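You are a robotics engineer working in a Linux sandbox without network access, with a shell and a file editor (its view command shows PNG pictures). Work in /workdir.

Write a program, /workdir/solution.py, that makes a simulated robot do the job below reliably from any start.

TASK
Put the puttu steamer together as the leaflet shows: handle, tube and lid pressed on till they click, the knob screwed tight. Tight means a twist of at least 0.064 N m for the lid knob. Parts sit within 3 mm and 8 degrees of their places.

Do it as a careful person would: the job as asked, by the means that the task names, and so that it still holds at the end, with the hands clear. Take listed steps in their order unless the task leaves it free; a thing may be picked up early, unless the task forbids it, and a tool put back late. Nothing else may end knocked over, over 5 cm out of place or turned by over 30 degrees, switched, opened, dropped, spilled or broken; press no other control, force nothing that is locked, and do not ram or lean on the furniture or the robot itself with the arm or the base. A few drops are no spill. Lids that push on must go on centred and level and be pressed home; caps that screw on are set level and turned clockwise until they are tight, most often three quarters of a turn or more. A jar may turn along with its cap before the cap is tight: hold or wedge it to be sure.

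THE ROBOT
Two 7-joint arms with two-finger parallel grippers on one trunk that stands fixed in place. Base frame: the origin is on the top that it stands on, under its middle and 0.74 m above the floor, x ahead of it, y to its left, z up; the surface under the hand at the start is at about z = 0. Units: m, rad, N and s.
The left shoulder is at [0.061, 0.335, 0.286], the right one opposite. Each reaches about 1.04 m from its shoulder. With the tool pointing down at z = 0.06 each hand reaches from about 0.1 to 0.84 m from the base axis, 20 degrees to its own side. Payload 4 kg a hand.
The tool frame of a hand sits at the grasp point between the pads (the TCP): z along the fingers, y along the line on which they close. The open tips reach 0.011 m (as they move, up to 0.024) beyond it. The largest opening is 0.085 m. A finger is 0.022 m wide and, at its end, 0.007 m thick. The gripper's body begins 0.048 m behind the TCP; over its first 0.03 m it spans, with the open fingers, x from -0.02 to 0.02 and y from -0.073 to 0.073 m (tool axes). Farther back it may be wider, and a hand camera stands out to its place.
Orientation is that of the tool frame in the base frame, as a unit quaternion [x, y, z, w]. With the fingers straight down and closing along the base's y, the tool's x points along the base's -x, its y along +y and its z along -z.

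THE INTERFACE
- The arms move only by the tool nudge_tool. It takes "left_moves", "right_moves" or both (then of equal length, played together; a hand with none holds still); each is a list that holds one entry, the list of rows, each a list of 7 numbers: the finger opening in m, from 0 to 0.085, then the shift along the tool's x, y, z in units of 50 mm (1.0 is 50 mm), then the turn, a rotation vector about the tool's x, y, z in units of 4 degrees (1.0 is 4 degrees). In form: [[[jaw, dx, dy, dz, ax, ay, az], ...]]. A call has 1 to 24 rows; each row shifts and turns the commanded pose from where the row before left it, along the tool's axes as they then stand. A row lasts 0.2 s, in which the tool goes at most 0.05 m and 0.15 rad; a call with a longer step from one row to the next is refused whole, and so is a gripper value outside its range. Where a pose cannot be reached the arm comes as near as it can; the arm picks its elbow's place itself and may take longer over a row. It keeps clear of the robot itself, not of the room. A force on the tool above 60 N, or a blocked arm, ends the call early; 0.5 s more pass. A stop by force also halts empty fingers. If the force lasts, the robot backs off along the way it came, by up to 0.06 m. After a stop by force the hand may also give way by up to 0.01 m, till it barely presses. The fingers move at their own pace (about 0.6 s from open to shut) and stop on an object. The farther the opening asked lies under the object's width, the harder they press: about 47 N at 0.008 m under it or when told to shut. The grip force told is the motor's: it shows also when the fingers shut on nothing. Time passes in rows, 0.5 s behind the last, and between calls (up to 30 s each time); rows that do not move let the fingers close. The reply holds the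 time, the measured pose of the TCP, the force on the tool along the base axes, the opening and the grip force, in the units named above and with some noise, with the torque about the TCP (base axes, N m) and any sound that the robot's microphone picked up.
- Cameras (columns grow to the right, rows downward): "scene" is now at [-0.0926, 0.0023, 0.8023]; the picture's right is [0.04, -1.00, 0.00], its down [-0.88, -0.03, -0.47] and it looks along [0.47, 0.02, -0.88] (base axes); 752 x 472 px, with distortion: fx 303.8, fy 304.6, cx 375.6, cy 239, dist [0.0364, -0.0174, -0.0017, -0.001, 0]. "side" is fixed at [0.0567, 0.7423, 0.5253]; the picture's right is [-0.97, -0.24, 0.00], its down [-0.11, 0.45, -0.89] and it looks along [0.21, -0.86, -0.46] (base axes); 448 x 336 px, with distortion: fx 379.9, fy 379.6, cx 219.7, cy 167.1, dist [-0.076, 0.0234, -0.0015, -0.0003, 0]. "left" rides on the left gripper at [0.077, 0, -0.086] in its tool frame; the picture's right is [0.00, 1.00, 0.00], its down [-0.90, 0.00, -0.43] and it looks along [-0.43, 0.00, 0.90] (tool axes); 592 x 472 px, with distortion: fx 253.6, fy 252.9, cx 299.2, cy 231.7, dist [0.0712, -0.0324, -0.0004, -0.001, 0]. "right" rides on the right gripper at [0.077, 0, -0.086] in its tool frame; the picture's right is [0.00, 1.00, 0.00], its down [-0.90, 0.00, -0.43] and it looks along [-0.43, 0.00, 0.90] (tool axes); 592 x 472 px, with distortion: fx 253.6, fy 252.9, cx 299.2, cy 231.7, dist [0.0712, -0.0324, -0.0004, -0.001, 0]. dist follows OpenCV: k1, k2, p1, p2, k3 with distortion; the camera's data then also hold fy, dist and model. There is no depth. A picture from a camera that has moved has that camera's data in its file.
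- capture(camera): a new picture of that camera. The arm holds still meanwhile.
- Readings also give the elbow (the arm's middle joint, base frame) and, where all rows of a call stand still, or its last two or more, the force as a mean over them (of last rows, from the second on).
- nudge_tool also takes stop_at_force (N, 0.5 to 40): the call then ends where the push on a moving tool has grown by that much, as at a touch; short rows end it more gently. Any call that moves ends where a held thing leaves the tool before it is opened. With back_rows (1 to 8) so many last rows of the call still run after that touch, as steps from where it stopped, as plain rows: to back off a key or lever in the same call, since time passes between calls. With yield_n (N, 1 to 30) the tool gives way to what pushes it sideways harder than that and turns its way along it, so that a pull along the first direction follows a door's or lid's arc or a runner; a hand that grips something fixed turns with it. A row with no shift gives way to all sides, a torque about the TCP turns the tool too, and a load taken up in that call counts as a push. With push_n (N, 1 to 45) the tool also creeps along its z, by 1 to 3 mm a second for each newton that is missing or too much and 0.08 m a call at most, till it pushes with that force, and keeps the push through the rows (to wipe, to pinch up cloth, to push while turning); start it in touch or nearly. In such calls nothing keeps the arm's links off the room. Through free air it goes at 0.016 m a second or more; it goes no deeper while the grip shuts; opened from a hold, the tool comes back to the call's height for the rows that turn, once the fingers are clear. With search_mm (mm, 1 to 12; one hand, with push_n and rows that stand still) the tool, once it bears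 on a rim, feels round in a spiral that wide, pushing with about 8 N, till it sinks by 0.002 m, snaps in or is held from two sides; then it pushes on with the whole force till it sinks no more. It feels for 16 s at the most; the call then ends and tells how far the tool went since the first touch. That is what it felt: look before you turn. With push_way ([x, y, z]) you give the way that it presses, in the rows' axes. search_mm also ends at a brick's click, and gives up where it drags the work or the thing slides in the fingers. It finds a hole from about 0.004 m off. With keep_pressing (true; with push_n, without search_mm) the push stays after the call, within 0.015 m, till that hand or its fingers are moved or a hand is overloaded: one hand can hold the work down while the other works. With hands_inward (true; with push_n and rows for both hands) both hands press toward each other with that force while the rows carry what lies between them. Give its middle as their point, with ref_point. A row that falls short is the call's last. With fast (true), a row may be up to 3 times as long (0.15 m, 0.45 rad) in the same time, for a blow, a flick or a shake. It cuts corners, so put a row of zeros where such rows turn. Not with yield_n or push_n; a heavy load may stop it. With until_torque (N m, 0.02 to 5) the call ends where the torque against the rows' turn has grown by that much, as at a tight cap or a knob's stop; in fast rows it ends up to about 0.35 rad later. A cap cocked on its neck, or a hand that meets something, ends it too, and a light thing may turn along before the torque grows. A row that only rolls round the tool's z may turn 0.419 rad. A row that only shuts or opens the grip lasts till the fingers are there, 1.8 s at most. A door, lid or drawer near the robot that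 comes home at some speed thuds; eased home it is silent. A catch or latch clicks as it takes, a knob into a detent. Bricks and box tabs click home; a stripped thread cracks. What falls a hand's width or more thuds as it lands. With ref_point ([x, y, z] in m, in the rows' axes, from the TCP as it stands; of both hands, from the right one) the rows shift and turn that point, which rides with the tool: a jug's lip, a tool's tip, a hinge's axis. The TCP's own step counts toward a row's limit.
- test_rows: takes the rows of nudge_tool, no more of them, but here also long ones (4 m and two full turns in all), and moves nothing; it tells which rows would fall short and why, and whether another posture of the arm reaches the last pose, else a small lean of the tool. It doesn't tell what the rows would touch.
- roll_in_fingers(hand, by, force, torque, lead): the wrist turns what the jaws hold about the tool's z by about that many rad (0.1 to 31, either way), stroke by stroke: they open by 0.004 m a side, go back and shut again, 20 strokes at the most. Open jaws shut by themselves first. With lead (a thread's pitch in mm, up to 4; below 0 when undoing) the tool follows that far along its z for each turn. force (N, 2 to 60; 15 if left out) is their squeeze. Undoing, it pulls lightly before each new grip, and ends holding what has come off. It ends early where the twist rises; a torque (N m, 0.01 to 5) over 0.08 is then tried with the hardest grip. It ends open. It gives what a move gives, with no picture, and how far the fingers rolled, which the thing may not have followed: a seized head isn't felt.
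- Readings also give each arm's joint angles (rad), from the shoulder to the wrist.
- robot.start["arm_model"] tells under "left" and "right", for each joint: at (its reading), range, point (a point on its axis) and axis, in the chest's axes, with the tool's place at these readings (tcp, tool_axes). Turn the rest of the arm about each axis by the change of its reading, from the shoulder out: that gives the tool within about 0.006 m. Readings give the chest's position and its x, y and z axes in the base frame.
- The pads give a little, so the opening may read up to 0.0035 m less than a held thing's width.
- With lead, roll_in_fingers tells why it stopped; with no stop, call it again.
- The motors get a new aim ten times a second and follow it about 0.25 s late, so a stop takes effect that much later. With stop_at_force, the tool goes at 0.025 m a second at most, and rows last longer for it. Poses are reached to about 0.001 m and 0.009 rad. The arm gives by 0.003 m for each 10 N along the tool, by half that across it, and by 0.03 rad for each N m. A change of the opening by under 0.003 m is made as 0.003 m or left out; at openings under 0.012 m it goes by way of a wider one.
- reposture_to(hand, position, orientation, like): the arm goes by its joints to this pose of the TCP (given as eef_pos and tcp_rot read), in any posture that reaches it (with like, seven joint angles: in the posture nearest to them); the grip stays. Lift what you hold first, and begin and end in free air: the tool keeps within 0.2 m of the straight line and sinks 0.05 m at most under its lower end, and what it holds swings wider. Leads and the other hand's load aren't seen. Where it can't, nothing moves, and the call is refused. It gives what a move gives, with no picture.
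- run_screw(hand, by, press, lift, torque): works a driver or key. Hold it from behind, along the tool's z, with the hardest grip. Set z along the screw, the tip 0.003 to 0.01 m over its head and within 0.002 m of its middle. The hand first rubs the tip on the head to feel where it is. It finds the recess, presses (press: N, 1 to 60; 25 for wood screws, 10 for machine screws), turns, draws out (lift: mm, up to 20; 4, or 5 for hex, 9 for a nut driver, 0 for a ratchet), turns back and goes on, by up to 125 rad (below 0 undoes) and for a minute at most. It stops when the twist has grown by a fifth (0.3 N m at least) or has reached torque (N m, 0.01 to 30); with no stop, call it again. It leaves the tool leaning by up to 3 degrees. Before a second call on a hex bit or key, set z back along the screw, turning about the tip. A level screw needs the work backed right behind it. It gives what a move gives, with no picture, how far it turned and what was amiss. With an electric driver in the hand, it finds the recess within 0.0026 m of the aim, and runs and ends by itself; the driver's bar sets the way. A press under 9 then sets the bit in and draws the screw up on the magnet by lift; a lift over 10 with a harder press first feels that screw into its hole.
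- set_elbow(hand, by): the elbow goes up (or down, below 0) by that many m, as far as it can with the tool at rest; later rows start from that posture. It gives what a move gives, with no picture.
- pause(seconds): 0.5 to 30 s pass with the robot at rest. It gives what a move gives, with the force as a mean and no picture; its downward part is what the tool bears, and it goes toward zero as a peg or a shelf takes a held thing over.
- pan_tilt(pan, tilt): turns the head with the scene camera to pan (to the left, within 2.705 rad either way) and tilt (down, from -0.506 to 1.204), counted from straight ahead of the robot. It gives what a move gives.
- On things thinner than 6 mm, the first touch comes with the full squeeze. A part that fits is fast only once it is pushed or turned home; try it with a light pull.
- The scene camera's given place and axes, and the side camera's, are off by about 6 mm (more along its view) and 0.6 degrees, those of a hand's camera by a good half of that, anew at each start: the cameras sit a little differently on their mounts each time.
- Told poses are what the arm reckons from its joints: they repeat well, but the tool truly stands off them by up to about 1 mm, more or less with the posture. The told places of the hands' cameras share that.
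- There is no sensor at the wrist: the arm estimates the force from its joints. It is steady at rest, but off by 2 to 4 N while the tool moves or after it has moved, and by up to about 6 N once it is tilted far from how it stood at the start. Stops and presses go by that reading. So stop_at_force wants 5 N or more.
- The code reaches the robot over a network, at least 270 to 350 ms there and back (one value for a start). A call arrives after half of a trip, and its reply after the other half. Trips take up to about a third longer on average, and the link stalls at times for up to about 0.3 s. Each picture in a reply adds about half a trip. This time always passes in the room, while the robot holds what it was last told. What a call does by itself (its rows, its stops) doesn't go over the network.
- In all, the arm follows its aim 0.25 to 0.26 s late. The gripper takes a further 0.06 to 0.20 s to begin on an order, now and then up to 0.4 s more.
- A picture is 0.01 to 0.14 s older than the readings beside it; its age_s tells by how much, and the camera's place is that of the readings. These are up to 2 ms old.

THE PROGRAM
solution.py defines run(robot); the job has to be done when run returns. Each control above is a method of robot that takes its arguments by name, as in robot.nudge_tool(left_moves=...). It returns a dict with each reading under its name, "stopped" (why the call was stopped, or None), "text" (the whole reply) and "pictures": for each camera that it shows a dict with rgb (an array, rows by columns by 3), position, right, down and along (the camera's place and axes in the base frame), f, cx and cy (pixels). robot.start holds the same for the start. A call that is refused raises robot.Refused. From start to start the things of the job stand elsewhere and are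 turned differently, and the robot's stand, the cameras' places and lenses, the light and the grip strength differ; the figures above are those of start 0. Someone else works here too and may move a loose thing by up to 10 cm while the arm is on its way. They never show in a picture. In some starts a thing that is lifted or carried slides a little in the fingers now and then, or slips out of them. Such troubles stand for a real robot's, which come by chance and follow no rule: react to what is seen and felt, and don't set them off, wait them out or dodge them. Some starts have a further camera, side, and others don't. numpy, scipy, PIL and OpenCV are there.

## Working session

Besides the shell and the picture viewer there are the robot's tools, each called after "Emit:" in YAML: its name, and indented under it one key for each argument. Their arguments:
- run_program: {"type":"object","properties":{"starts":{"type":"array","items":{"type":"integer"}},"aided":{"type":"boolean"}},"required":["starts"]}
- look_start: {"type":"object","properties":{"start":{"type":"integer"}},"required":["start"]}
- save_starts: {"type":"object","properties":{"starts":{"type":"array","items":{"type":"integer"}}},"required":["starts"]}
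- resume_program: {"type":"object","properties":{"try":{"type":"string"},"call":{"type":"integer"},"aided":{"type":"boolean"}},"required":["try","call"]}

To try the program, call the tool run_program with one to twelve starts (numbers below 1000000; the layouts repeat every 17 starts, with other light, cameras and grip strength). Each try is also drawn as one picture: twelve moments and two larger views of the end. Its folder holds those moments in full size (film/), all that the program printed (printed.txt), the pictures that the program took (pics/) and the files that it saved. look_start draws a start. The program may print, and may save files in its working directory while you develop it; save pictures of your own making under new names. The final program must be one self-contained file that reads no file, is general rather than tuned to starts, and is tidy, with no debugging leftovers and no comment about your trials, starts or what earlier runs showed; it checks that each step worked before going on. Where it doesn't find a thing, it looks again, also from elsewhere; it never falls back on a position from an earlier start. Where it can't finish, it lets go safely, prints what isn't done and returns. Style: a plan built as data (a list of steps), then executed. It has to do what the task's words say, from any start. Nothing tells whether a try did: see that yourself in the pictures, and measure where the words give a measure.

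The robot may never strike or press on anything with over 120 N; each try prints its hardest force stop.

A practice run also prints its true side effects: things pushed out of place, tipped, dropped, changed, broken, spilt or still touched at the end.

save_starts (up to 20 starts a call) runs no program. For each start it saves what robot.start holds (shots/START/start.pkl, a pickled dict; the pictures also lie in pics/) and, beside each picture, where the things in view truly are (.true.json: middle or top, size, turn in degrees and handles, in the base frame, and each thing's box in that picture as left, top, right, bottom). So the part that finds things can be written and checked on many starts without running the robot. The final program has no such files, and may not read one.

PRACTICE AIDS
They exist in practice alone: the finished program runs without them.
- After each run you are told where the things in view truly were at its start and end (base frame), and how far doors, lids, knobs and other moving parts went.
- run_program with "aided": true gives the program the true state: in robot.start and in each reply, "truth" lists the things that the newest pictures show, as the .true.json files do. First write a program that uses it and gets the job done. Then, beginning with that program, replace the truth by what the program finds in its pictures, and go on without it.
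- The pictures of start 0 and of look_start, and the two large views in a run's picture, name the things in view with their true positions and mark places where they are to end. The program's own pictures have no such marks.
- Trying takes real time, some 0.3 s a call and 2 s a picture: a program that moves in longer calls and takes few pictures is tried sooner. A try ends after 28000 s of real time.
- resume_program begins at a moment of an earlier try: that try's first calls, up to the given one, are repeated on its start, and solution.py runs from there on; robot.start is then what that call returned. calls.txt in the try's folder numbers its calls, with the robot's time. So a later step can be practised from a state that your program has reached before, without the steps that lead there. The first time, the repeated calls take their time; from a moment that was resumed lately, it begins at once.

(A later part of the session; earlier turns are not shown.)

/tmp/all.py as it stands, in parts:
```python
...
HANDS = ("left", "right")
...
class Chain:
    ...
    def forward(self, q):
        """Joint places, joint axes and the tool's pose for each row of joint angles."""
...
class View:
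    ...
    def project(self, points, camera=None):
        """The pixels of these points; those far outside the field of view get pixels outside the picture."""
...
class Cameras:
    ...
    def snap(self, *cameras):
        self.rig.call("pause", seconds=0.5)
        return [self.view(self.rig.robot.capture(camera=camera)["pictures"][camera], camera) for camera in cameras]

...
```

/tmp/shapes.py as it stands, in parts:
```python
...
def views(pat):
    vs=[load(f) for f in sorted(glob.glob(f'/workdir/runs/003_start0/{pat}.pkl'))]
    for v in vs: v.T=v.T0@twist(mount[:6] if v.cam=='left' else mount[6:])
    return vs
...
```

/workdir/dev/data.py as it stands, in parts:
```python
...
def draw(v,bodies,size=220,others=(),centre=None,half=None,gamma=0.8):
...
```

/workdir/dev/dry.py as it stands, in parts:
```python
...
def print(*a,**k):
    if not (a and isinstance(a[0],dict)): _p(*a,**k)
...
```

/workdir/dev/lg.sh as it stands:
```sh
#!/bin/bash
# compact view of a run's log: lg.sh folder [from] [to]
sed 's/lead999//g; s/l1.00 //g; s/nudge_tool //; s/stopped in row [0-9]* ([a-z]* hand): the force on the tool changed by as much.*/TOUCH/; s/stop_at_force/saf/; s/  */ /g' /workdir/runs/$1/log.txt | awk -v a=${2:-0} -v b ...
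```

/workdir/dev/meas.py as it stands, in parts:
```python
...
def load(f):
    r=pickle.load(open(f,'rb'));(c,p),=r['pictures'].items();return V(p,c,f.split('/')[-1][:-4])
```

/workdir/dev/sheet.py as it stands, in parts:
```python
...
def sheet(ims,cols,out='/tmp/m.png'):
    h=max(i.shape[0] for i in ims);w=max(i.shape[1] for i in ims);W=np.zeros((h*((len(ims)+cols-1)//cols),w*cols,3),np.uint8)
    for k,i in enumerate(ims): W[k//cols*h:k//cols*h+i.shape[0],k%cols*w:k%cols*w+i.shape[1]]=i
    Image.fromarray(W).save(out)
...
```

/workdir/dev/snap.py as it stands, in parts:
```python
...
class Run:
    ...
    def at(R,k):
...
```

```bash
cd /workdir; cat > /tmp/a.py <<'E'
exec(open('/workdir/dev/snap.py').read())
R=Run('032_start40')
for n,name,a,r in R.replies:
    if 598<=n<=612:
        h=a.get('hand') or ('left' if 'left_moves' in a else 'right')
        print(n,name,h,a.get('position'),np.round(r.get(h+'_eef_pos'),3),np.round(r.get(h+'_joint angles'),2).tolist(),r.get(h+'_elbow'),r.get(h+'_ft_force'),r.get('stopped'))
        if r.get('stopped'): print(r['text'][:900])
print(R.snaps[-1]['table'])
E
export OMP_NUM_THREADS=1 OPENBLAS_NUM_THREADS=1; python /tmp/a.py; ls runs/032_start40/film runs/032_start40 | head -40; cat dev/data.py | head -30
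```

```text
598 reposture_to left [0.3999999999999999, 0.3699999999999999, 0.53] [0.4  0.37 0.53] [-0.37, -0.52, 0.02, 1.88, -0.38, 0.92, 0.49] [-0.135, 0.2599, 0.6519] [2.7, -2.9, 0.1] None
599 reposture_to right [0.3056774958701646, -0.10627475355143327, 0.32408681183654564] [ 0.3  -0.11  0.32] [0.4, 0.34, 0.0, 1.55, -0.36, 1.7, -0.05] [0.191, -0.2801, 0.683] [-1.2, 0.3, -1.0] None
600 pause right None [ 0.3  -0.11  0.32] [0.4, 0.34, 0.0, 1.55, -0.36, 1.7, -0.05] [0.1919, -0.2801, 0.6819] [-1.5, 0.2, -0.8] None
runs/032_start40:
calls.txt
film
film.png
log.txt
pics
printed.txt
solution.py
spy.pkl

runs/032_start40/film:
00_0s.png
01_29s.png
02_67s.png
03_117s.png
04_188s.png
05_294s.png
06_409s.png
07_595s.png
08_698s.png
09_860s.png
10_1006s.png
11_1236s.png
import sys,glob,pickle,json,time,types
src=''.join(open(f).read() for f in sorted(glob.glob('/workdir/src/*.py')))
open('/tmp/all.py','w').write(src);exec(compile(src,'/tmp/all.py','exec'))
sys.path.insert(0,'/workdir/dev');from sheet import sheet,label
np.set_printoptions(precision=2,suppress=True,linewidth=200)
KEY={'pot':'puttu pot','handle':'pot handle','ring':'gasket ring','disc':'steam disc','tube':'puttu tube','sleeve':'wooden grip sleeve','lid':'tube lid','knob':'lid knob','leaflet':'puttu steamer leaflet'}
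class Data:
    def __init__(d,folder,pat='[0-9]*.pkl'):
        d.n=int(folder.split('start')[-1]);d.start=pickle.load(open(f'/workdir/shots/{d.n%17}/start.pkl','rb'))
        d.room=Room();d.rig=Rig(types.SimpleNamespace(start=d.start),d.room);d.eyes=Eyes(d.rig);d.views=[]
        for f in sorted(glob.glob(f'{folder}/{pat}')):
            r=pickle.load(open(f,'rb'));d.rig.readings.update(r['state']);
            (c,p),=r['pictures'].items();v=d.eyes.view(p,c);v.rgb=p['rgb'];v.tag=r.get('tag');v.name=f"{d.n}/{f.split('/')[-1][:-4]}";v.state=r['state']
            v.truth={k:t for t in r.get('truth',[]) for k,n in KEY.items() if n==t['name']};v.boards=[t for t in r.get('truth',[]) if 'board' in t['name']]
            v.tool=None if c=='scene' else d.rig.arms[HANDS.index(c)].tool
            d.views.append(v)
    def tagged(d,*tags): return [v for v in d.views if v.tag in tags]
def draw(v,bodies,size=220,others=(),centre=None,half=None,gamma=0.8):
    pts=[]
    for b in bodies:
        e=b.edges(v,others)
        if len(e.points): pts.append(v.project(apply(b.T,e.points)))
    uv=np.vstack(pts) if pts else np.array([[299.,232]])
    c=(uv.min(0)+uv.max(0))/2 if centre is None else centre;h=max(np.ptp(uv,axis=0))/2+10 if half is None else half;k=size/2/h
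    im=cv2.warpAffine(v.rgb,np.array([[k,0,size/2-k*c[0]],[0,k,size/2-k*c[1]]]),(size,size),flags=cv2.INTER_CUBIC);im=(255*(im/255)**gamma).astype(np.uint8)
    for p,col in zip(pts,[(0,255,0),(255,0,255),(0,255,255)]*5):
        for u in p: cv2.circle(im,tuple(np.round(((u-c)*k+size/2)*16).astype(int)),10,col,-1,cv2.LINE_AA,4)
    return label(im,v.name)
def pot_truth(t):
    yaw=t['yaw']*DEG;return pose(np.array(t['centre'])*(1,1,0)-0.0115*heading(yaw))@turn(Z,yaw)Traceback (most recent call last):
  File "/tmp/a.py", line 6, in <module>
    print(n,name,h,a.get('position'),np.round(r.get(h+'_eef_pos'),3),np.round(r.get(h+'_joint angles'),2).tolist(),r.get(h+'_elbow'),r.get(h+'_ft_force'),r.get('stopped'))
                                     ~~~~~~~~^^^^^^^^^^^^^^^^^^^^^^^
    return _wrapfunc(a, 'round', decimals=decimals, out=out)
    return _wrapit(obj, method, *args, **kwds)
    result = getattr(arr, method)(*args, **kwds)
TypeError: unsupported operand type(s) for *: 'NoneType' and 'float'
```

```bash
cd /workdir; cat > /tmp/a.py <<'E'
exec(open('/workdir/dev/snap.py').read())
R=Run('032_start40')
for n,name,a,r in R.replies:
    if 602<=n<=615 and name!='capture':
        h=a.get('hand') or ('left' if 'left_moves' in a else 'right')
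        print(n,name,h,a.get('position'),r.get(h+'_eef_pos'),r.get(h+'_joint angles'),r.get(h+'_elbow'),r.get(h+'_ft_force'),r.get('stopped'))
        if r.get('stopped'): print(r['text'][:900])
print(R.snaps[-1]['table'])
E
export OMP_NUM_THREADS=1 OPENBLAS_NUM_THREADS=1; python /tmp/a.py; cat runs/032_start40/printed.txt
```

```text
602 reposture_to right [0.2522669420510759, -0.06132359379434682, 0.3374869098779649] [0.2523, -0.0609, 0.3378] [1.004, 0.22, -0.045, 1.539, 0.108, 1.614, 0.576] [0.114, -0.2549, 0.6959] [0.7, 2.2, 1.5] None
603 pause right None [0.2524, -0.061, 0.3377] [1.004, 0.222, -0.045, 1.539, 0.106, 1.614, 0.576] [0.114, -0.2549, 0.6959] [0.6, 1.9, 1.8] None
605 reposture_to right [0.31390334401959646, -0.13832829384412174, 0.47718657204591164] [0.3139, -0.1388, 0.4768] [0.374, -0.29, -0.017, 1.66, -0.262, 1.367, 0.318] [-0.05, -0.3792, 0.6891] [0.1, 0.0, 1.2] None
606 reposture_to right [0.29223588206441253, -0.22413695096220126, 0.6436742509970269] [0.2921, -0.2237, 0.6441] [1.93, -0.656, -0.11, 1.78, -1.922, -1.845, 1.45] [0.155, -0.5691, 0.619] [-2.6, -4.4, 0.0] None
607 reposture_to right [0.4, -0.37, 0.5299999999999999] [0.3927, -0.1671, 0.796] [0.846, -0.609, 0.152, 1.944, -1.098, -0.201, 0.66] [-0.0951, -0.5131, 0.6311] [-1.6, -3.4, -3.3] stopped (right hand): the force on the tool passed its limit at 67 N (the readings are from after the stop); the commanded pose is now the measured one
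time_s: 1209.0
left_eef_pos: [0.4, 0.3699, 0.5301]
left_tcp_rot: [0.894, -0.002, 0.448, -0.001]
left_ft_force: [2.2, -1.5, 0.1]
left_torque: [-0.02, 0.29, 0.06]
left_gripper_width: 0.0465
left_finger_force: 0.0
left_joint angles: [-0.372, -0.517, 0.017, 1.883, -0.382, 0.922, 0.49]
left_elbow: [-0.135, 0.2599, 0.6519]
right_eef_pos: [0.3927, -0.1671, 0.796]
right_tcp_rot: [0.593, -0.021, 0.689, -0.416]
right_ft_force: [-1.6, -3.4, -3.3]
right_torque: [0.16, -0.3, 0.04]
right_gripper_width: 0.0851
right_finger_force: 0.1
right_joint angles: [0.846, -0.609, 0.152, 1.944, -1.098, -0.201, 0.66]
right_elbow: [-0.0951, -0.5131, 0.6311]
chest position: [0.0, 0.0002, 0.2858]
chest axes: [[1.0, 0.0, 0.0], [0.0, 1.0, -0.0001], [0.0, 0.0001, 1.0]]
head pan, tilt: [0.0, 1.101]
stops so far: 1, the hardest at 67 N
stopped (right hand): the force on the tool passed its limit at 67 N (the readings are f
608 nudge_tool right None [0.3516, -0.1899, 0.7799] [0.578, -0.717, 0.059, 2.005, -1.232, -0.031, 0.696] [-0.1681, -0.4849, 0.6028] [-4.4, -3.9, -1.5] None
609 reposture_to right [0.3498258415271648, -0.031125520461709688, 0.5691755945307433] [0.3494, -0.0309, 0.569] [0.574, -0.449, 0.024, 1.991, -0.747, 0.522, 0.958] [-0.0899, -0.434, 0.6648] [-2.5, -0.9, -1.4] None
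610 reposture_to right [0.28210349311622124, -0.09571808995301795, 0.33903742538877446] [0.2818, -0.096, 0.339] [0.602, -0.182, 0.023, 1.984, -0.272, 1.073, 1.232] [-0.0001, -0.3772, 0.7] [0.6, 0.0, 0.8] None
611 pause right None [0.2818, -0.0957, 0.3394] [0.602, -0.182, 0.021, 1.984, -0.272, 1.073, 1.23] [0.0001, -0.3781, 0.7] [0.4, -0.1, 0.7] None
613 reposture_to right [0.40011750322524486, -0.16643974525176308, 0.30029908070907907] [0.4003, -0.1661, 0.3004] [0.016, 0.264, 0.019, 1.747, -0.569, 1.375, 0.567] [0.17, -0.334, 0.6921] [-1.7, 0.4, -0.9] None
614 pause right None [0.4003, -0.1662, 0.3004] [0.016, 0.264, 0.019, 1.747, -0.567, 1.375, 0.569] [0.17, -0.334, 0.6921] [-1.4, 0.7, -0.8] None
(np.float64(0.735), np.float64(-0.7800000000000067), np.float64(0.6399999999999626))
keep the tube from rolling away: the tube left the fingers
set the tube over the neck: the right arm stopped: right hand out of reach, approached as far as the arm can
take the hands clear: the right arm stopped: stopped (right hand): the force on the tool passed its limit at 67 N (the readings are from after the stop); the commanded pose is now the measured one
The steamer is put together.
```

View /workdir/runs/032_start40/film/00_0s.png

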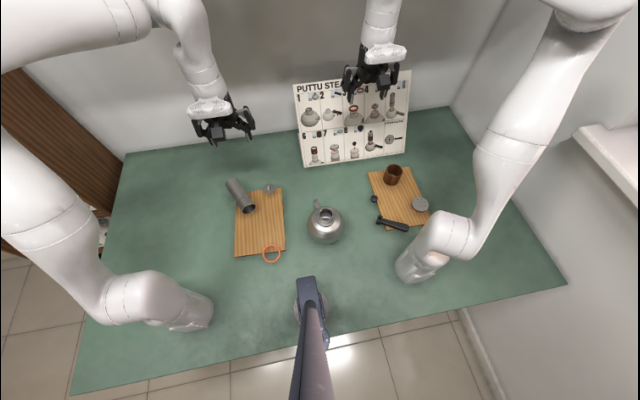

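```bash
cd /workdir; cat > /tmp/a.py <<'E'
exec(open('/workdir/dev/snap.py').read())
R=Run('032_start40')
for n,name,a,r in R.replies:
    if 595<=n<=608 and name=='reposture_to':
        h=a.get('hand')
        print(n,h,np.round(a['like'],2).tolist(),r.get(h+'_joint angles'))
# how often do postures differ from those asked?
for f in sorted(glob.glob('/workdir/runs/03[012]_start*')):
    R=Run(f.split('/')[-1]);bad=[];tot=0;zmax=0
    for n,name,a,r in R.replies:
        if name=='reposture_to':
            h=a['hand'];tot+=1;d=abs(np.array(a['like'])-r[h+'_joint angles']).max();zmax=max(zmax,r[h+'_eef_pos'][2])
            if d>0.15: bad.append((n,round(d,2)))
    print(f[-12:],tot,bad,zmax)
E
export OMP_NUM_THREADS=1 OPENBLAS_NUM_THREADS=1; python /tmp/a.py; dev/lg.sh 032_start40 590 612
```

```text
596 left [0.79, -0.17, -0.26, 1.5, -0.21, 1.01, -0.52] [0.799, -0.176, -0.258, 1.504, -0.213, 1.005, -0.52]
597 left [0.19, -0.34, -0.13, 1.69, -0.31, 0.97, -0.01] [0.199, -0.344, -0.124, 1.688, -0.309, 0.974, -0.005]
598 left [-0.4, -0.51, 0.01, 1.88, -0.41, 0.93, 0.51] [-0.372, -0.517, 0.019, 1.885, -0.384, 0.922, 0.492]
599 right [0.4, 0.34, 0.0, 1.55, -0.36, 1.7, -0.06] [0.403, 0.339, 0.003, 1.548, -0.363, 1.695, -0.051]
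602 right [1.04, 0.22, 0.0, 1.54, 0.1, 1.62, 0.59] [1.004, 0.22, -0.045, 1.539, 0.108, 1.614, 0.576]
605 right [0.37, -0.29, -0.02, 1.66, -0.26, 1.36, 0.32] [0.374, -0.29, -0.017, 1.66, -0.262, 1.367, 0.318]
606 right [-0.26, -0.81, 0.01, 1.78, -0.63, 1.11, 0.06] [1.93, -0.656, -0.11, 1.78, -1.922, -1.845, 1.45]
607 right [-0.41, -0.51, 0.01, 1.88, -0.41, 0.93, 0.51] [0.846, -0.609, 0.152, 1.944, -1.098, -0.201, 0.66]
s/030_start1 168 [(47, np.float64(0.2)), (178, np.float64(0.62)), (472, np.float64(0.47))] 0.5306
/030_start17 155 [] 0.5305
/031_start34 155 [(385, np.float64(0.83))] 0.5908
s/031_start4 233 [(46, np.float64(0.19)), (563, np.float64(0.55)), (977, np.float64(0.18))] 0.5307
/032_start19 160 [(201, np.float64(1.37)), (203, np.float64(2.06)), (205, np.float64(0.71))] 0.8112
/032_start22 241 [(182, np.float64(0.31)), (354, np.float64(1.4))] 0.6268
/032_start25 186 [] 0.5471
/032_start26 195 [(430, np.float64(0.42))] 0.6018
/032_start28 230 [(47, np.float64(0.16)), (462, np.float64(0.32)), (547, np.float64(0.29)), (588, np.float64(0.27)), (774, np.float64(0.17))] 0.5474
/032_start31 127 [(245, np.float64(0.15))] 0.534
/032_start33 180 [] 0.5306
/032_start40 179 [(367, np.float64(0.25)), (368, np.float64(0.25)), (606, np.float64(2.96)), (607, np.float64(1.25))] 0.796
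591 1166 > left {'push_n': 8} z 274.8 F [0.6 0. 0.7] w 25.5 {'stopped': 'stopped in row 3 (left hand): the torque grew by the amount asked; the commanded pose is now the measured one', 'stopped in row 3 (left h
591 1166 stroke 0.09 True [-0.14, 1.46, 0.06, 1.28, -1.12]
595 1172 inspect knob cpu111
604 1189 examine #104 knob cpu111
604 1189 . pot s0.53 w0.51 ev897 @[310. -81.6 124.1] e[0.1 0. ] yaw+0.3 2
604 1189 . pot s0.56 w0.54 ev949 @[310.1 -81.7 124.1] e[ 0.1 -0. ] yaw+0.3 | knob s0.64 w0.61 ev145 @[251.6 -93.6 251.8] e[0.6 0.4 0.8] tilt 0.5/0.0 2
604 1189 . pot s0.56 w0.54 ev946 @[310.1 -81.7 124.1] e[ 0.1 -0. ] yaw+0.3 | knob s0.64 w0.61 ev143 @[251.6 -93.6 251.8] e[0.6 0.4 0.8] tilt 0.5/0.0 2
604 1189 . pot s0.55 w0.53 ev922 @[310. -81.6 124.1] e[0.1 0. ] yaw+0.3 | knob s0.25 w0.22 ev-23 @[252.6 -95.9 259.5] e[ 1.6 -1.9 8.5] tilt 14.0/0.0 2
604 1189 = True [ 0. 0. 239.5]
604 1189 ===== take the hands clear cpu112
607 1209 > reposture_to right {} z 796.0 F [-1.6 -3.4 -3.3] w 85.1 {'stopped': 'stopped (right hand): the force on the tool passed its limit at 67 N (the readings are from after the stop); the commanded pose is
607 1209 PRINT take the hands clear: the right arm stopped: stopped (right hand): the force on the tool passed its limit at 67 N (the readings are from after the stop); the commanded pose is now the measured on
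607 1209 recover cpu112
608 1210 > right {} z 779.9 F [-4.4 -3.9 -1.5] w 80.4 {'stops so far': '1, the hardest at 67 N'}
608 1210 locate pot cpu112
609 1213 > reposture_to right {} z 569.0 F [-2.5 -0.9 -1.4] w 80.4 {'stops so far': '1, the hardest at 67 N'}
610 1216 > reposture_to right {} z 339.0 F [0.6 0. 0.8] w 80.4 {'stops so far': '1, the hardest at 67 N'}
611 1217 > pause right {} z 339.4 F [ 0.4 -0.1 0.7] w 80.4 {'stops so far': '1, the hardest at 67 N'}
612 1217 meas #105 pot 1 -> pot s0.57 w0.57 l0.50 ev376 @[309.5 -81.9 130.8] e[-0.6 -0.5] yaw+0.5
```

```bash
cd /workdir; cat > /tmp/a.py <<'E'
exec(open('/workdir/dev/snap.py').read())
for f in sorted(glob.glob('/workdir/runs/03[012]_start*'))+sorted(glob.glob('/workdir/runs/02[6-9]_start*')):
    try: R=Run(f.split('/')[-1])
    except Exception as e: continue
    prev={}
    for n,name,a,r in R.replies:
        if name=='reposture_to':
            h=a['hand'];d=abs(np.array(a['like'])-r[h+'_joint angles']).max()
            if d>0.4 and h in prev:
                print(f[-11:],n,h,'d',round(d,2),'t',round(r['time_s']-t,1),'pos',np.round(a['position'],2).tolist(),'from pos',prev[h][1])
                print('   from',np.round(prev[h][0],2).tolist(),'\n   like',np.round(a['like'],2).tolist(),'\n   got ',np.round(r[h+'_joint angles'],2).tolist(), [k+str(v)[:90] for k,v in r.items() if not k.startswith(('left_','right_','chest','head','text','time')) and v])
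        for h in HANDS:
            if h+'_joint angles' in r: prev[h]=(r[h+'_joint angles'],r[h+'_eef_pos'])
        t=r.get('time_s',0) or t
print(R.start['arm_model']['left']['range'])
E
export OMP_NUM_THREADS=1 OPENBLAS_NUM_THREADS=1; python /tmp/a.py; grep -h REFUSED runs/03*/log.txt | cut -c1-260 | head
```

```text
/030_start1 178 right d 0.62 t 2.8 pos [0.15, -0.18, 0.46] from pos [0.2227, -0.1171, 0.3566]
   from [1.04, -0.48, -0.05, 2.15, 0.18, 0.98, 1.03] 
   like [0.67, -1.26, -0.12, 2.34, -0.14, 0.82, 1.07] 
   got  [1.03, -1.18, -0.31, 2.33, 0.32, 0.86, 0.45] []
/030_start1 472 left d 0.47 t 2.3 pos [0.38, -0.05, 0.24] from pos [0.3828, -0.0233, 0.2446]
   from [-0.01, 1.19, -0.36, 1.6, -1.13, 1.69, 2.38] 
   like [0.07, 1.43, -0.69, 1.13, -0.78, 1.81, 2.09] 
   got  [0.26, 1.32, -0.22, 1.14, -1.1, 2.05, 2.27] []
031_start34 385 left d 0.83 t 3.4 pos [0.26, 0.04, 0.23] from pos [0.2736, 0.0554, 0.207]
   from [-0.5, 1.18, -0.63, 2.19, -0.94, 1.06, 2.47] 
   like [-0.49, 1.33, -0.65, 2.21, -1.0, 1.11, 2.67] 
   got  [0.16, 1.15, 0.18, 2.23, -1.2, 1.89, 3.05] []
/031_start4 563 left d 0.55 t 5.9 pos [0.34, 0.01, 0.24] from pos [0.2965, 0.0495, 0.2372]
   from [-0.3, 1.16, -0.38, 2.13, -1.09, 1.44, 2.71] 
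   like [-0.14, 1.34, -0.7, 1.47, -0.72, 1.65, 2.01] 
   got  [0.16, 1.2, -0.14, 1.48, -1.02, 1.98, 2.29] []
032_start19 201 right d 1.37 t 10.0 pos [0.23, -0.28, 0.78] from pos [0.3998, -0.3698, 0.5301]
   from [-0.38, -0.52, 0.01, 1.88, -0.39, 0.92, 0.49] 
   like [0.24, -1.0, -0.02, 1.76, 0.02, 0.69, 0.66] 
   got  [1.42, -0.75, -0.43, 1.74, 1.4, 1.6, -0.37] []
032_start19 203 right d 2.06 t 9.3 pos [0.16, -0.34, 0.81] from pos [0.225, -0.2845, 0.7789]
   from [1.42, -0.75, -0.43, 1.74, 1.4, 1.6, -0.37] 
   like [1.13, -1.11, -0.24, 1.69, 0.91, 1.02, 0.23] 
   got  [-0.12, -0.91, 0.61, 1.71, -1.15, 1.27, 1.88] []
032_start19 205 right d 0.71 t 1.6 pos [0.12, -0.37, 0.8] from pos [0.1609, -0.3402, 0.8112]
   from [-0.12, -0.91, 0.61, 1.71, -1.15, 1.27, 1.88] 
   like [0.37, -1.19, 0.28, 1.68, -0.36, 0.86, 1.35] 
   got  [-0.13, -0.98, 0.66, 1.69, -1.07, 1.3, 1.91] []
032_start22 354 left d 1.4 t 4.7 pos [0.12, 0.38, 0.47] from pos [0.0688, 0.148, 0.4368]
   from [0.75, -1.07, -0.87, 2.12, 0.26, 1.16, 0.04] 
   like [0.01, -1.66, -0.07, 2.27, 0.24, 1.08, 0.12] 
   got  [0.96, -0.99, -1.03, 2.25, 0.67, 1.9, -1.28] []
032_start26 430 left d 0.42 t 2.6 pos [0.23, 0.15, 0.24] from pos [0.2408, 0.157, 0.2073]
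   from [-0.77, 1.18, -0.63, 2.17, -0.56, 1.19, 2.44] 
   like [-0.78, 1.33, -0.65, 2.2, -0.6, 1.24, 2.65] 
   got  [-0.47, 1.17, -0.24, 2.21, -0.76, 1.53, 3.0] []
032_start40 606 right d 2.96 t 10.3 pos [0.29, -0.22, 0.64] from pos [0.3139, -0.1388, 0.4768]
   from [0.37, -0.29, -0.02, 1.66, -0.26, 1.37, 0.32] 
   like [-0.26, -0.81, 0.01, 1.78, -0.63, 1.11, 0.06] 
   got  [1.93, -0.66, -0.11, 1.78, -1.92, -1.84, 1.45] []
032_start40 607 right d 1.25 t 5.7 pos [0.4, -0.37, 0.53] from pos [0.2921, -0.2237, 0.6441]
   from [1.93, -0.66, -0.11, 1.78, -1.92, -1.84, 1.45] 
   like [-0.41, -0.51, 0.01, 1.88, -0.41, 0.93, 0.51] 
   got  [0.85, -0.61, 0.15, 1.94, -1.1, -0.2, 0.66] ['stoppedstopped (right hand): the force on the tool passed its limit at 67 N (the readings are fro', 'stops so far1, the hardest at 67 N', 'stopped (right hand)the force on the tool passed its limit at 67 N (the readings are from after the stop); the']
/029_start1 273 right d 0.67 t 5.0 pos [0.28, -0.39, 0.6] from pos [0.4002, -0.3699, 0.5301]
   from [-0.38, -0.51, 0.01, 1.88, -0.39, 0.93, 0.49] 
   like [-0.84, -0.85, 0.16, 1.93, -0.71, 1.16, 0.91] 
   got  [-1.51, -0.76, 0.22, 1.93, -1.07, 1.67, 1.32] []
[[-3.05433, 3.05433], [-2.19911, 2.19911], [-3.05433, 3.05433], [0.03491, 2.53073], [-3.05433, 3.05433], [-2.04204, 2.04204], [-3.05433, 3.05433]]
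323  612 REFUSED reposture_to it found no way there; nothing moved
325  615 REFUSED reposture_to it found no way there; nothing moved
327  617 REFUSED reposture_to it found no way there; nothing moved
344  659 REFUSED reposture_to it found no way there; nothing moved
346  661 REFUSED reposture_to it found no way there; nothing moved
444  823  REFUSED reposture_to it found no way there; nothing moved
469  862 REFUSED reposture_to it found no way there; nothing moved
382  705 REFUSED reposture_to it found no way there; nothing moved
384  708 REFUSED reposture_to it found no way there; nothing moved
381  716 REFUSED reposture_to it found no way there; nothing moved
```

```bash
cd /workdir; cat > /tmp/a.py <<'E'
exec(open('/workdir/dev/snap.py').read())
rows=[]
for f in sorted(glob.glob('/workdir/runs/03[012]_start*'))+sorted(glob.glob('/workdir/runs/02[6-9]_start*')):
    try: R=Run(f.split('/')[-1])
    except Exception as e: continue
    j,_,_=R.at(0) if R.snaps else (None,0,0)
    if j is None: continue
    prev={}
    for n,name,a,r in R.replies:
        if name=='reposture_to' and not r['stopped'] and a['hand'] in prev:
            h=a['hand'];arm=j.rig.arms[HANDS.index(h)];q=np.array(a['like']);g=np.array(r[h+'_joint angles'])
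            P=arm.chain.forward(np.array([q,g]))[0]
            rows.append(np.r_[arm.side,abs(q-g).max(),q,g,prev[h],P[0,3],P[0,5],P[1,3],a['position']])
        for h in HANDS:
            if h+'_joint angles' in r: prev[h]=r[h+'_joint angles']
rows=np.array(rows);np.save('/tmp/rep.npy',rows);print(len(rows))
import matplotlib
E
export OMP_NUM_THREADS=1 OPENBLAS_NUM_THREADS=1; python /tmp/a.py 2>&1 | tail -2; cat > /tmp/b.py <<'E'
import numpy as np
np.set_printoptions(precision=2,suppress=True,linewidth=220)
r=np.load('/tmp/rep.npy');d=r[:,1];q=r[:,2:9]
for lo in np.arange(-1.8,1.7,0.15):
    m=(q[:,1]>=lo)&(q[:,1]<lo+0.15)
    if m.any(): print(f'{lo:5.2f}',m.sum(),'med',np.median(d[m]).round(3),'max',d[m].max().round(2),'n>0.12',(d[m]>0.12).sum())
print('side d like | elbow wrist | got elbow')
for x in r[(q[:,1]<-0.74)][np.argsort(q[q[:,1]<-0.74,1])]: print(x[:2],x[2:9],x[23:26],x[26:29],x[29:32])
E
python /tmp/b.py
```

```text
    import matplotlib
ModuleNotFoundError: No module named 'matplotlib'
-1.80 1 med 1.402 max 1.4 n>0.12 1
-1.35 1 med 0.618 max 0.62 n>0.12 1
-1.20 4 med 0.363 max 2.06 n>0.12 2
-1.05 4 med 0.017 max 1.37 n>0.12 1
-0.90 8 med 0.019 max 2.96 n>0.12 2
-0.75 22 med 0.014 max 0.06 n>0.12 0
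-0.60 383 med 0.027 max 0.08 n>0.12 0
-0.45 67 med 0.014 max 0.11 n>0.12 0
-0.30 136 med 0.015 max 0.09 n>0.12 0
-0.15 249 med 0.032 max 0.25 n>0.12 17
-0.00 351 med 0.044 max 0.27 n>0.12 15
 0.15 305 med 0.019 max 0.09 n>0.12 0
 0.30 530 med 0.016 max 0.1 n>0.12 0
 0.45 630 med 0.016 max 0.08 n>0.12 0
 0.60 315 med 0.014 max 0.1 n>0.12 0
 0.75 201 med 0.016 max 0.09 n>0.12 0
 0.90 136 med 0.018 max 0.06 n>0.12 0
 1.05 39 med 0.024 max 0.06 n>0.12 0
 1.20 14 med 0.025 max 0.83 n>0.12 3
 1.35 2 med 0.236 max 0.47 n>0.12 1
side d like | elbow wrist | got elbow
[1.  1.4] [ 0.01 -1.66 -0.07  2.27  0.24  1.08  0.12] [-0.36  0.34  0.25] [-0.18  0.31  0.5 ] [-0.14  0.63  0.51]
[-1.    0.62] [ 0.67 -1.26 -0.12  2.34 -0.14  0.82  1.07] [-0.25 -0.58  0.41] [-0.05 -0.38  0.56] [-0.14 -0.67  0.45]
[-1.    0.71] [ 0.37 -1.19  0.28  1.68 -0.36  0.86  1.35] [-0.3  -0.48  0.44] [-0.14 -0.5   0.71] [-0.29 -0.29  0.52]
[-1.    2.06] [ 1.13 -1.11 -0.24  1.69  0.91  1.02  0.23] [-0.09 -0.68  0.47] [-0.1  -0.49  0.72] [-0.27 -0.3   0.55]
[1.   0.01] [-0.2  -1.09 -0.03  2.08 -0.08  1.01  0.32] [-0.31  0.26  0.48] [-0.05  0.3   0.65] [-0.31  0.27  0.48]
[1.   0.01] [ 0.75 -1.07 -0.88  2.12  0.27  1.16  0.04] [-0.21  0.59  0.49] [-0.19  0.28  0.55] [-0.21  0.59  0.48]
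[-1.    1.37] [ 0.24 -1.   -0.02  1.76  0.02  0.69  0.66] [-0.28 -0.42  0.51] [-0.07 -0.36  0.74] [ 0.02 -0.62  0.59]
[1.   0.03] [ 1.58 -0.94 -0.03  2.01  1.06  1.16 -0.43] [0.07 0.67 0.53] [0.05 0.39 0.68] [0.06 0.67 0.53]
[-1.    0.01] [ 1.02 -0.92  0.09  1.69 -0.13  1.77  1.46] [-0.11 -0.62  0.54] [ 0.02 -0.44  0.77] [-0.11 -0.62  0.54]
[-1.    0.01] [ 1.42 -0.91 -0.63  1.6   0.3   0.76  0.81] [ 0.02 -0.66  0.54] [-0.15 -0.47  0.73] [ 0.02 -0.66  0.54]
[-1.    0.01] [ 0.13 -0.89 -0.06  2.11 -0.27  0.87  0.79] [-0.26 -0.38  0.55] [ 0.03 -0.32  0.66] [-0.26 -0.38  0.55]
[-1.    0.67] [-0.84 -0.85  0.16  1.93 -0.71  1.16  0.91] [-0.16 -0.1   0.56] [-0.   -0.33  0.71] [ 0.04 -0.04  0.59]
[1.   0.02] [-0.38 -0.84 -0.84  2.41 -0.48  0.78  0.21] [-0.24  0.22  0.56] [0.07 0.17 0.51] [-0.24  0.23  0.57]
[-1.    0.01] [ 0.33 -0.83 -0.27  1.99 -0.18  1.26  0.16] [-0.23 -0.44  0.57] [ 0.   -0.27  0.68] [-0.23 -0.44  0.57]
[-1.    2.96] [-0.26 -0.81  0.01  1.78 -0.63  1.11  0.06] [-0.23 -0.26  0.58] [ 0.02 -0.32  0.75] [ 0.16 -0.57  0.62]
[1.   0.03] [ 0.93 -0.8  -0.02  1.97  0.58  1.08 -0.13] [-0.12  0.57  0.58] [0.05 0.34 0.7 ] [-0.12  0.57  0.58]
[1.   0.02] [ 2.4  -0.79  0.54  2.03  0.19  1.36  0.99] [0.28 0.53 0.58] [0.18 0.24 0.66] [0.29 0.52 0.58]
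[1.   0.01] [ 0.85 -0.76 -0.16  2.06 -0.05  1.08  1.15] [-0.13  0.55  0.59] [0.03 0.29 0.67] [-0.13  0.55  0.59]
[1. 0.] [-0.35 -0.74 -0.36  2.01 -0.09  1.08  0.24] [-0.21  0.24  0.59] [0.09 0.23 0.68] [-0.21  0.24  0.59]
```

```bash
cd /workdir; W=170 dev/lg.sh 032_start19 185 215 | head -30; echo ------; W=170 dev/lg.sh 032_start31 60 400 | grep -v '^ *[0-9]* [0-9]* \. ' | head -90
```

```text
190 375 confirm #45 ring cpu81
190 375 . ring s0.68 w0.67 ev620 @[292. 122.8 14.5] e[ 0. -0.2 -0.5] tilt 0.8/0.0 3
192 379 > left {'saf': 9} z 35.6 F [-0.6 0.1 0.5] w 24.8 {}
193 380 held left w8.2/7.0 lean0 tilt1 off [ 0.3 -0.1 -0.4]
202 403 REFUSED reposture_to it found no way there; nothing moved
204 412 REFUSED reposture_to it found no way there; nothing moved
206 414 REFUSED reposture_to it found no way there; nothing moved
213 433 gauge #46 left cpu84
213 433 . ring s0.50 w0.34 ev190 @[ 189.1 -160.8 159.9] e[-0.9 0.2 -0.1] tilt 0.6/1.0 | pot s0.44 w0.33 ev364 @[ 248. -165.3 56.1] e[ 0.2 -0.2] yaw+0.1 2
213 433 engage left cpu84
------
 60 145 confirm #24 handle cpu62
 62 149 > right {'saf': 9} z 28.4 F [-1.2 0.4 -0.9] w 46.0 {}
 63 150 held right w26.0/26.0 lean135 tilt48 off [-0.3 0.1 0.3]
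 65 154 hand_over right cpu62
 75 173 gauge #25 right cpu62
 79 177 gauge #26 right cpu62
 81 182 > left {'saf': 9} z 188.3 F [ 3.8 -0.2 0.1] w 44.0 {}
 82 183 held left w23.6/22.0 lean0 tilt69 off [-0.2 -0.1 -0.2]
 93 203 gauge #27 left cpu63
 93 203 engage left cpu64
 97 208 gauge #28 left cpu64
 99 214 > left {'saf': 5} z 97.6 F [ 1.4 -0.6 1.2] w 23.6 {}
102 215 gauge #29 left cpu65
103 218 > left {'saf': 8} z 91.2 F [1.4 0.6 1. ] w 23.6 {}
104 220 > left {'saf': 6} z 88.6 F [0.6 0.2 1.3] w 23.6 {}
109 224 inspect handle cpu66
109 224 examine #30 handle cpu66
109 224 = True [82. 0. 63.2]
109 224 ===== press the handle on till it clicks cpu66
118 245 confirm #31 pot cpu67
120 249 > right {'saf': 9} z 113.6 F [ 0.1 0.2 -0.8] w 70.4 {}
121 251 held right w45.6/46.0 lean40 tilt40 off [ 0. -0.1 0.5]
122 252 > right {'push_n': 40} z 111.5 F [-3.4 -9.5 35.7] w 45.6 {}
130 268 confirm #32 pot cpu67
132 275 > left {'saf': 6} z 104.5 F [1.7 0.7 3.1] w 0.0 {}
133 277 > left {'push_n': 12} z 103.9 F [-0.5 3. 14.2] w 0.0 {}
134 278 > left {'push_n': 20} z 103.9 F [-1. 3.8 19. ] w 0.0 {}
135 280 > left {'push_n': 28} z 103.9 F [-0.2 6.1 28.5] w 0.0 {}
136 282 > left {'push_n': 36} z 103.8 F [-1.3 7.2 35.9] w 0.0 {}
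137 283 > left {'push_n': 45} z 103.6 F [-4.3 8.9 46.1] w 0.0 {}
146 297 inspect handle cpu67
156 319 examine #33 handle cpu68
156 319 = True [82. 0. 64.3]
156 319 PRINT press the handle on till it clicks: the handle is not home
156 319 recover cpu68
156 319 locate pot cpu68
159 324 meas #34 pot 1 -> pot s0.56 w0.56 l0.53 ev341 @[255.8 66.8 56.1] e[ 0.1 -0.7] yaw+0.5
162 330 meas #35 pot 2 -> pot s0.46 w0.43 ev462 @[254.7 67.8 56.1] e[-0.1 -0.7] yaw-0.8
168 343 confirm #36 pot cpu73
170 347 > left {'saf': 9} z 116.0 F [2.6 0.1 0.5] w 69.6 {}
171 349 held left w45.6/46.0 lean25 tilt25 off [-0.2 -0. -0.3]
172 350 > left {'push_n': 40} z 112.2 F [ 0.1 4.8 35.9] w 45.6 {}
179 362 confirm #37 pot cpu73
181 369 > right {'saf': 6} z 104.7 F [-0.9 -0.1 -0.5] w 0.0 {}
182 370 > right {'push_n': 12} z 103.7 F [-0.4 -1.9 11.5] w 0.0 {}
183 372 > right {'push_n': 20} z 103.7 F [-1.2 -3.9 19. ] w 0.0 {}
184 374 > right {'push_n': 28} z 103.7 F [-1.9 -6.1 27.2] w 0.0 {}
185 375 > right {'push_n': 36} z 103.7 F [-2.9 -8.6 36.6] w 0.0 {}
186 377 > right {'push_n': 45} z 103.6 F [ -3.5 -10.7 44.8] w 0.0 {}
195 391 inspect handle cpu73
206 411 examine #38 handle cpu73
206 411 = True [82. 0. 58.]
206 411 PRINT press the handle on till it clicks: the handle has not clicked
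206 411 recover cpu74
206 411 locate pot cpu74
209 416 meas #39 pot 1 -> pot s0.54 w0.54 ev375 lead256 @[254.5 68.3 56.2] e[-0.1 -0.5] yaw-0.2
212 421 meas #40 pot 2 -> pot s0.54 w0.53 ev722 @[254.5 68.4 56.2] e[-0.2 -0.3] yaw-0.1
217 431 confirm #41 pot cpu78
219 435 > left {'saf': 9} z 110.7 F [4.8 0.8 0.5] w 70.0 {}
220 437 held left w45.6/46.0 lean55 tilt55 off [ 0.1 0.3 -0. ]
221 439 > left {'push_n': 40} z 109.2 F [ 4.6 3.7 37.8] w 45.6 {}
228 450 confirm #42 pot cpu78
232 459 > right {'saf': 6} z 104.1 F [ 0.6 -0.4 1.3] w 0.0 {'stopped': "TOUCH
233 461 > right {'push_n': 12} z 103.9 F [ 0.4 -2.1 12.5] w 0.0 {}
234 463 > right {'push_n': 20} z 103.9 F [-0.2 -3.8 18.7] w 0.0 {}
235 464 > right {'push_n': 28} z 103.8 F [-1.4 -6.4 27.6] w 0.0 {}
236 466 > right {'push_n': 36} z 103.8 F [-2. -8.5 35.9] w 0.0 {}
237 468 > right {'push_n': 45} z 103.8 F [ -3.1 -10.8 44.5] w 0.0 {}
244 483 inspect handle cpu78
254 502 examine #43 handle cpu79
254 502 = True [82. 0. 62.]
254 502 PRINT press the handle on till it clicks: the handle is not home
254 502 recover cpu79
257 510 locate pot cpu79
260 515 meas #44 pot 1 -> pot s0.48 w0.48 ev267 lead153 @[255.8 68.6 56.4] e[-0.2 -0.9] yaw-0.4
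263 521 meas #45 pot 2 -> pot s0.51 w0.47 ev614 @[255.9 68.1 56.4] e[-0.2 -1.2] yaw-0.2
269 533 confirm #46 pot cpu84
271 537 > left {'saf': 9} z 115.9 F [1.9 0.4 2.1] w 70.0 {}
272 539 held left w46.0/46.0 lean25 tilt25 off [ 0.6 0. -0.2]
273 541 > left {'push_n': 40} z 111.9 F [-0.6 4.9 36.3] w 46.0 {}
280 552 confirm #47 pot cpu84
282 558 > right {'saf': 6} z 104.0 F [ 0. -0.5 2.5] w 0.0 {}
283 560 > right {'push_n': 12} z 103.8 F [ 0.4 -2.7 12.7] w 0.0 {}
284 562 > right {'push_n': 20} z 103.8 F [-0.1 -4.4 19.3] w 0.0 {}
285 564 > right {'push_n': 28} z 103.8 F [-1.1 -6.7 28. ] w 0.0 {}
286 565 > right {'push_n': 36} z 103.8 F [-3.3 -8.8 36.1] w 0.0 {}
287 567 > right {'push_n': 45} z 103.8 F [ -3.8 -10.5 43.2] w 0.0 {}
296 580 inspect handle cpu84
306 597 examine #48 handle cpu85
306 597 = True [82. 0. 58.]
```

```bash
cd /workdir; cat > /tmp/a.py <<'E'
exec(open('/workdir/dev/snap.py').read())
R=Run('032_start31')
for k in (24,25,27,29,30,31,33,38,43):
    t=R.snaps[k]['truth']['handle'];print(k,R.snaps[k]['what'],R.snaps[k]['n'],{a:b for a,b in t.items() if a in('centre','size','yaw','tilt','at')},R.snaps[k]['truth']['pot']['centre'],R.snaps[k]['truth']['pot']['yaw'])
ims=[]
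for k in (24,27,29,30,33,38):
    j,s,a=R.at(k);views=a[1]
    t=s['truth']['handle']
    for v in views[-2:]:
        c=v.project(np.array([t['centre']]))[0]
        ims.append(draw(v,[],300,centre=c,half=110))
sheet(ims,4,'/tmp/o.png') if False else None
rows=[np.hstack(ims[i:i+4]) for i in range(0,12,4)]
Image.fromarray(np.vstack(rows)).save('/tmp/o.png')
E
export OMP_NUM_THREADS=1 OPENBLAS_NUM_THREADS=1; python /tmp/a.py;  W=200 dev/lg.sh 032_start31 92 112
```

```text
24 confirm 60 {'centre': [0.174, -0.087, 0.021], 'size': [0.11, 0.026, 0.022], 'yaw': 19.0, 'tilt': 0, 'at': 60} [0.288, 0.098, 0.056] -135.0
25 gauge 75 {'centre': [0.445, 0.144, 0.174], 'size': [0.11, 0.026, 0.022], 'yaw': -73.0, 'tilt': 112, 'at': 75} [0.288, 0.098, 0.056] -135.0
27 gauge 93 {'centre': [0.205, 0.015, 0.126], 'size': [0.11, 0.026, 0.022], 'yaw': -135.0, 'tilt': 179, 'at': 93} [0.288, 0.098, 0.056] -135.0
29 gauge 102 {'centre': [0.205, 0.015, 0.077], 'size': [0.11, 0.026, 0.022], 'yaw': -135.0, 'tilt': 179, 'at': 102} [0.288, 0.098, 0.056] -135.0
30 examine 109 {'centre': [0.205, 0.015, 0.067], 'size': [0.11, 0.026, 0.022], 'yaw': -135.0, 'tilt': 177, 'at': 109} [0.288, 0.098, 0.056] -135.0
31 confirm 118 {'centre': [0.205, 0.015, 0.067], 'size': [0.11, 0.026, 0.022], 'yaw': -135.0, 'tilt': 177, 'at': 118} [0.288, 0.098, 0.056] -135.0
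33 examine 156 {'centre': [0.203, 0.021, 0.067], 'size': [0.11, 0.026, 0.022], 'yaw': -138.0, 'tilt': 177, 'at': 156} [0.291, 0.1, 0.056] -138.0
38 examine 206 {'centre': [0.201, 0.025, 0.067], 'size': [0.11, 0.026, 0.022], 'yaw': -141.0, 'tilt': 177, 'at': 206} [0.292, 0.099, 0.056] -141.0
43 examine 254 {'centre': [0.202, 0.024, 0.067], 'size': [0.11, 0.026, 0.022], 'yaw': -140.0, 'tilt': 177, 'at': 254} [0.293, 0.1, 0.056] -140.0
 93 203 gauge #27 left cpu63
 93 203 . handle s0.38 w0.31 ev110 @[204.7 14.6 130.6] e[-0.3 -0.4 4.6] tilt 0.2/179.0 | pot s0.47 w0.40 ev216 @[288.2 98.2 56.4] e[0.3 0.2] yaw-0.2 2
 93 203 . handle s0.39 w0.35 ev126 @[204.3 14.3 125.8] e[-0.7 -0.7 -0.2] tilt 2.0/179.0 | pot s0.47 w0.39 ev211 @[288.4 98.1 56.4] e[0.5 0.1] yaw-0.2 2
 93 203 engage left cpu64
 97 208 gauge #28 left cpu64
 97 208 . handle s0.37 w0.29 ev98 @[205.2 16.1 97. ] e[0.2 0.1 4. ] tilt 2.3/179.0 | pot s0.44 w0.40 ev180 @[288.4 98.1 56.4] e[0.5 0.1] yaw-0.2 2
 97 208 . handle s0.41 w0.39 ev151 @[205.4 16.3 97.8] e[0.4 0.3 4.8] tilt 1.8/179.0 | pot s0.43 w0.41 ev171 @[288.4 98.1 56.4] e[0.5 0.1] yaw-0.2 2
 99 214 > left {'saf': 5} z 97.6 F [ 1.4 -0.6 1.2] w 23.6 {}
102 215 gauge #29 left cpu65
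102 215 . handle s0.39 w0.39 ev125 @[205. 15. 81.3] e[0. 0. 4.3] tilt 0.1/179.0 | pot s0.41 w0.38 ev139 @[288.5 98.1 56.4] e[0.6 0.1] yaw-0.2 2
102 215 . handle s0.39 w0.39 ev127 @[205. 15. 81.4] e[0. 0. 4.4] tilt 0.1/179.0 | pot s0.42 w0.38 ev140 @[288.5 98.1 56.4] e[0.7 0.1] yaw-0.2 2
103 218 > left {'saf': 8} z 91.2 F [1.4 0.6 1. ] w 23.6 {}
104 220 > left {'saf': 6} z 88.6 F [0.6 0.2 1.3] w 23.6 {}
109 224 inspect handle cpu66
109 224 examine #30 handle cpu66
109 224 . pot s0.37 w0.36 ev112 @[288.6 97.8 56.4] e[ 0.8 -0.2] yaw-0.1 2
109 224 . pot s0.44 w0.37 ev162 @[288.6 97.9 56.4] e[ 0.8 -0.1] yaw-0.3 | handle s0.45 w0.41 ev197 @[204.8 15.1 71.6] e[-0.2 0.1 4.6] tilt 2.3/177.0 2
109 224 . pot s0.44 w0.37 ev161 @[288.7 97.9 56.4] e[ 0.9 -0.1] yaw-0.3 | handle s0.45 w0.44 ev203 @[205.1 15. 72.3] e[0.1 0. 5.3] tilt 5.3/177.0 2
109 224 . pot s0.42 w0.35 ev137 @[288.6 97.7 56.4] e[ 0.8 -0.3] yaw-0.5 | handle s0.34 w0.23 ev46 @[205.2 15.3 81. ] e[ 0.2 0.3 14. ] tilt 4.1/177.0 2
109 224 . pot s0.42 w0.36 ev145 @[288.7 97.8 56.4] e[ 0.9 -0.2] yaw-0.3 | handle s0.27 w0.21 ev-45 @[204.3 16.9 86.3] e[-0.7 1.9 19.3] tilt 17.2/177.0 2
109 224 = True [82. 0. 63.2]
109 224 ===== press the handle on till it clicks cpu66
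```

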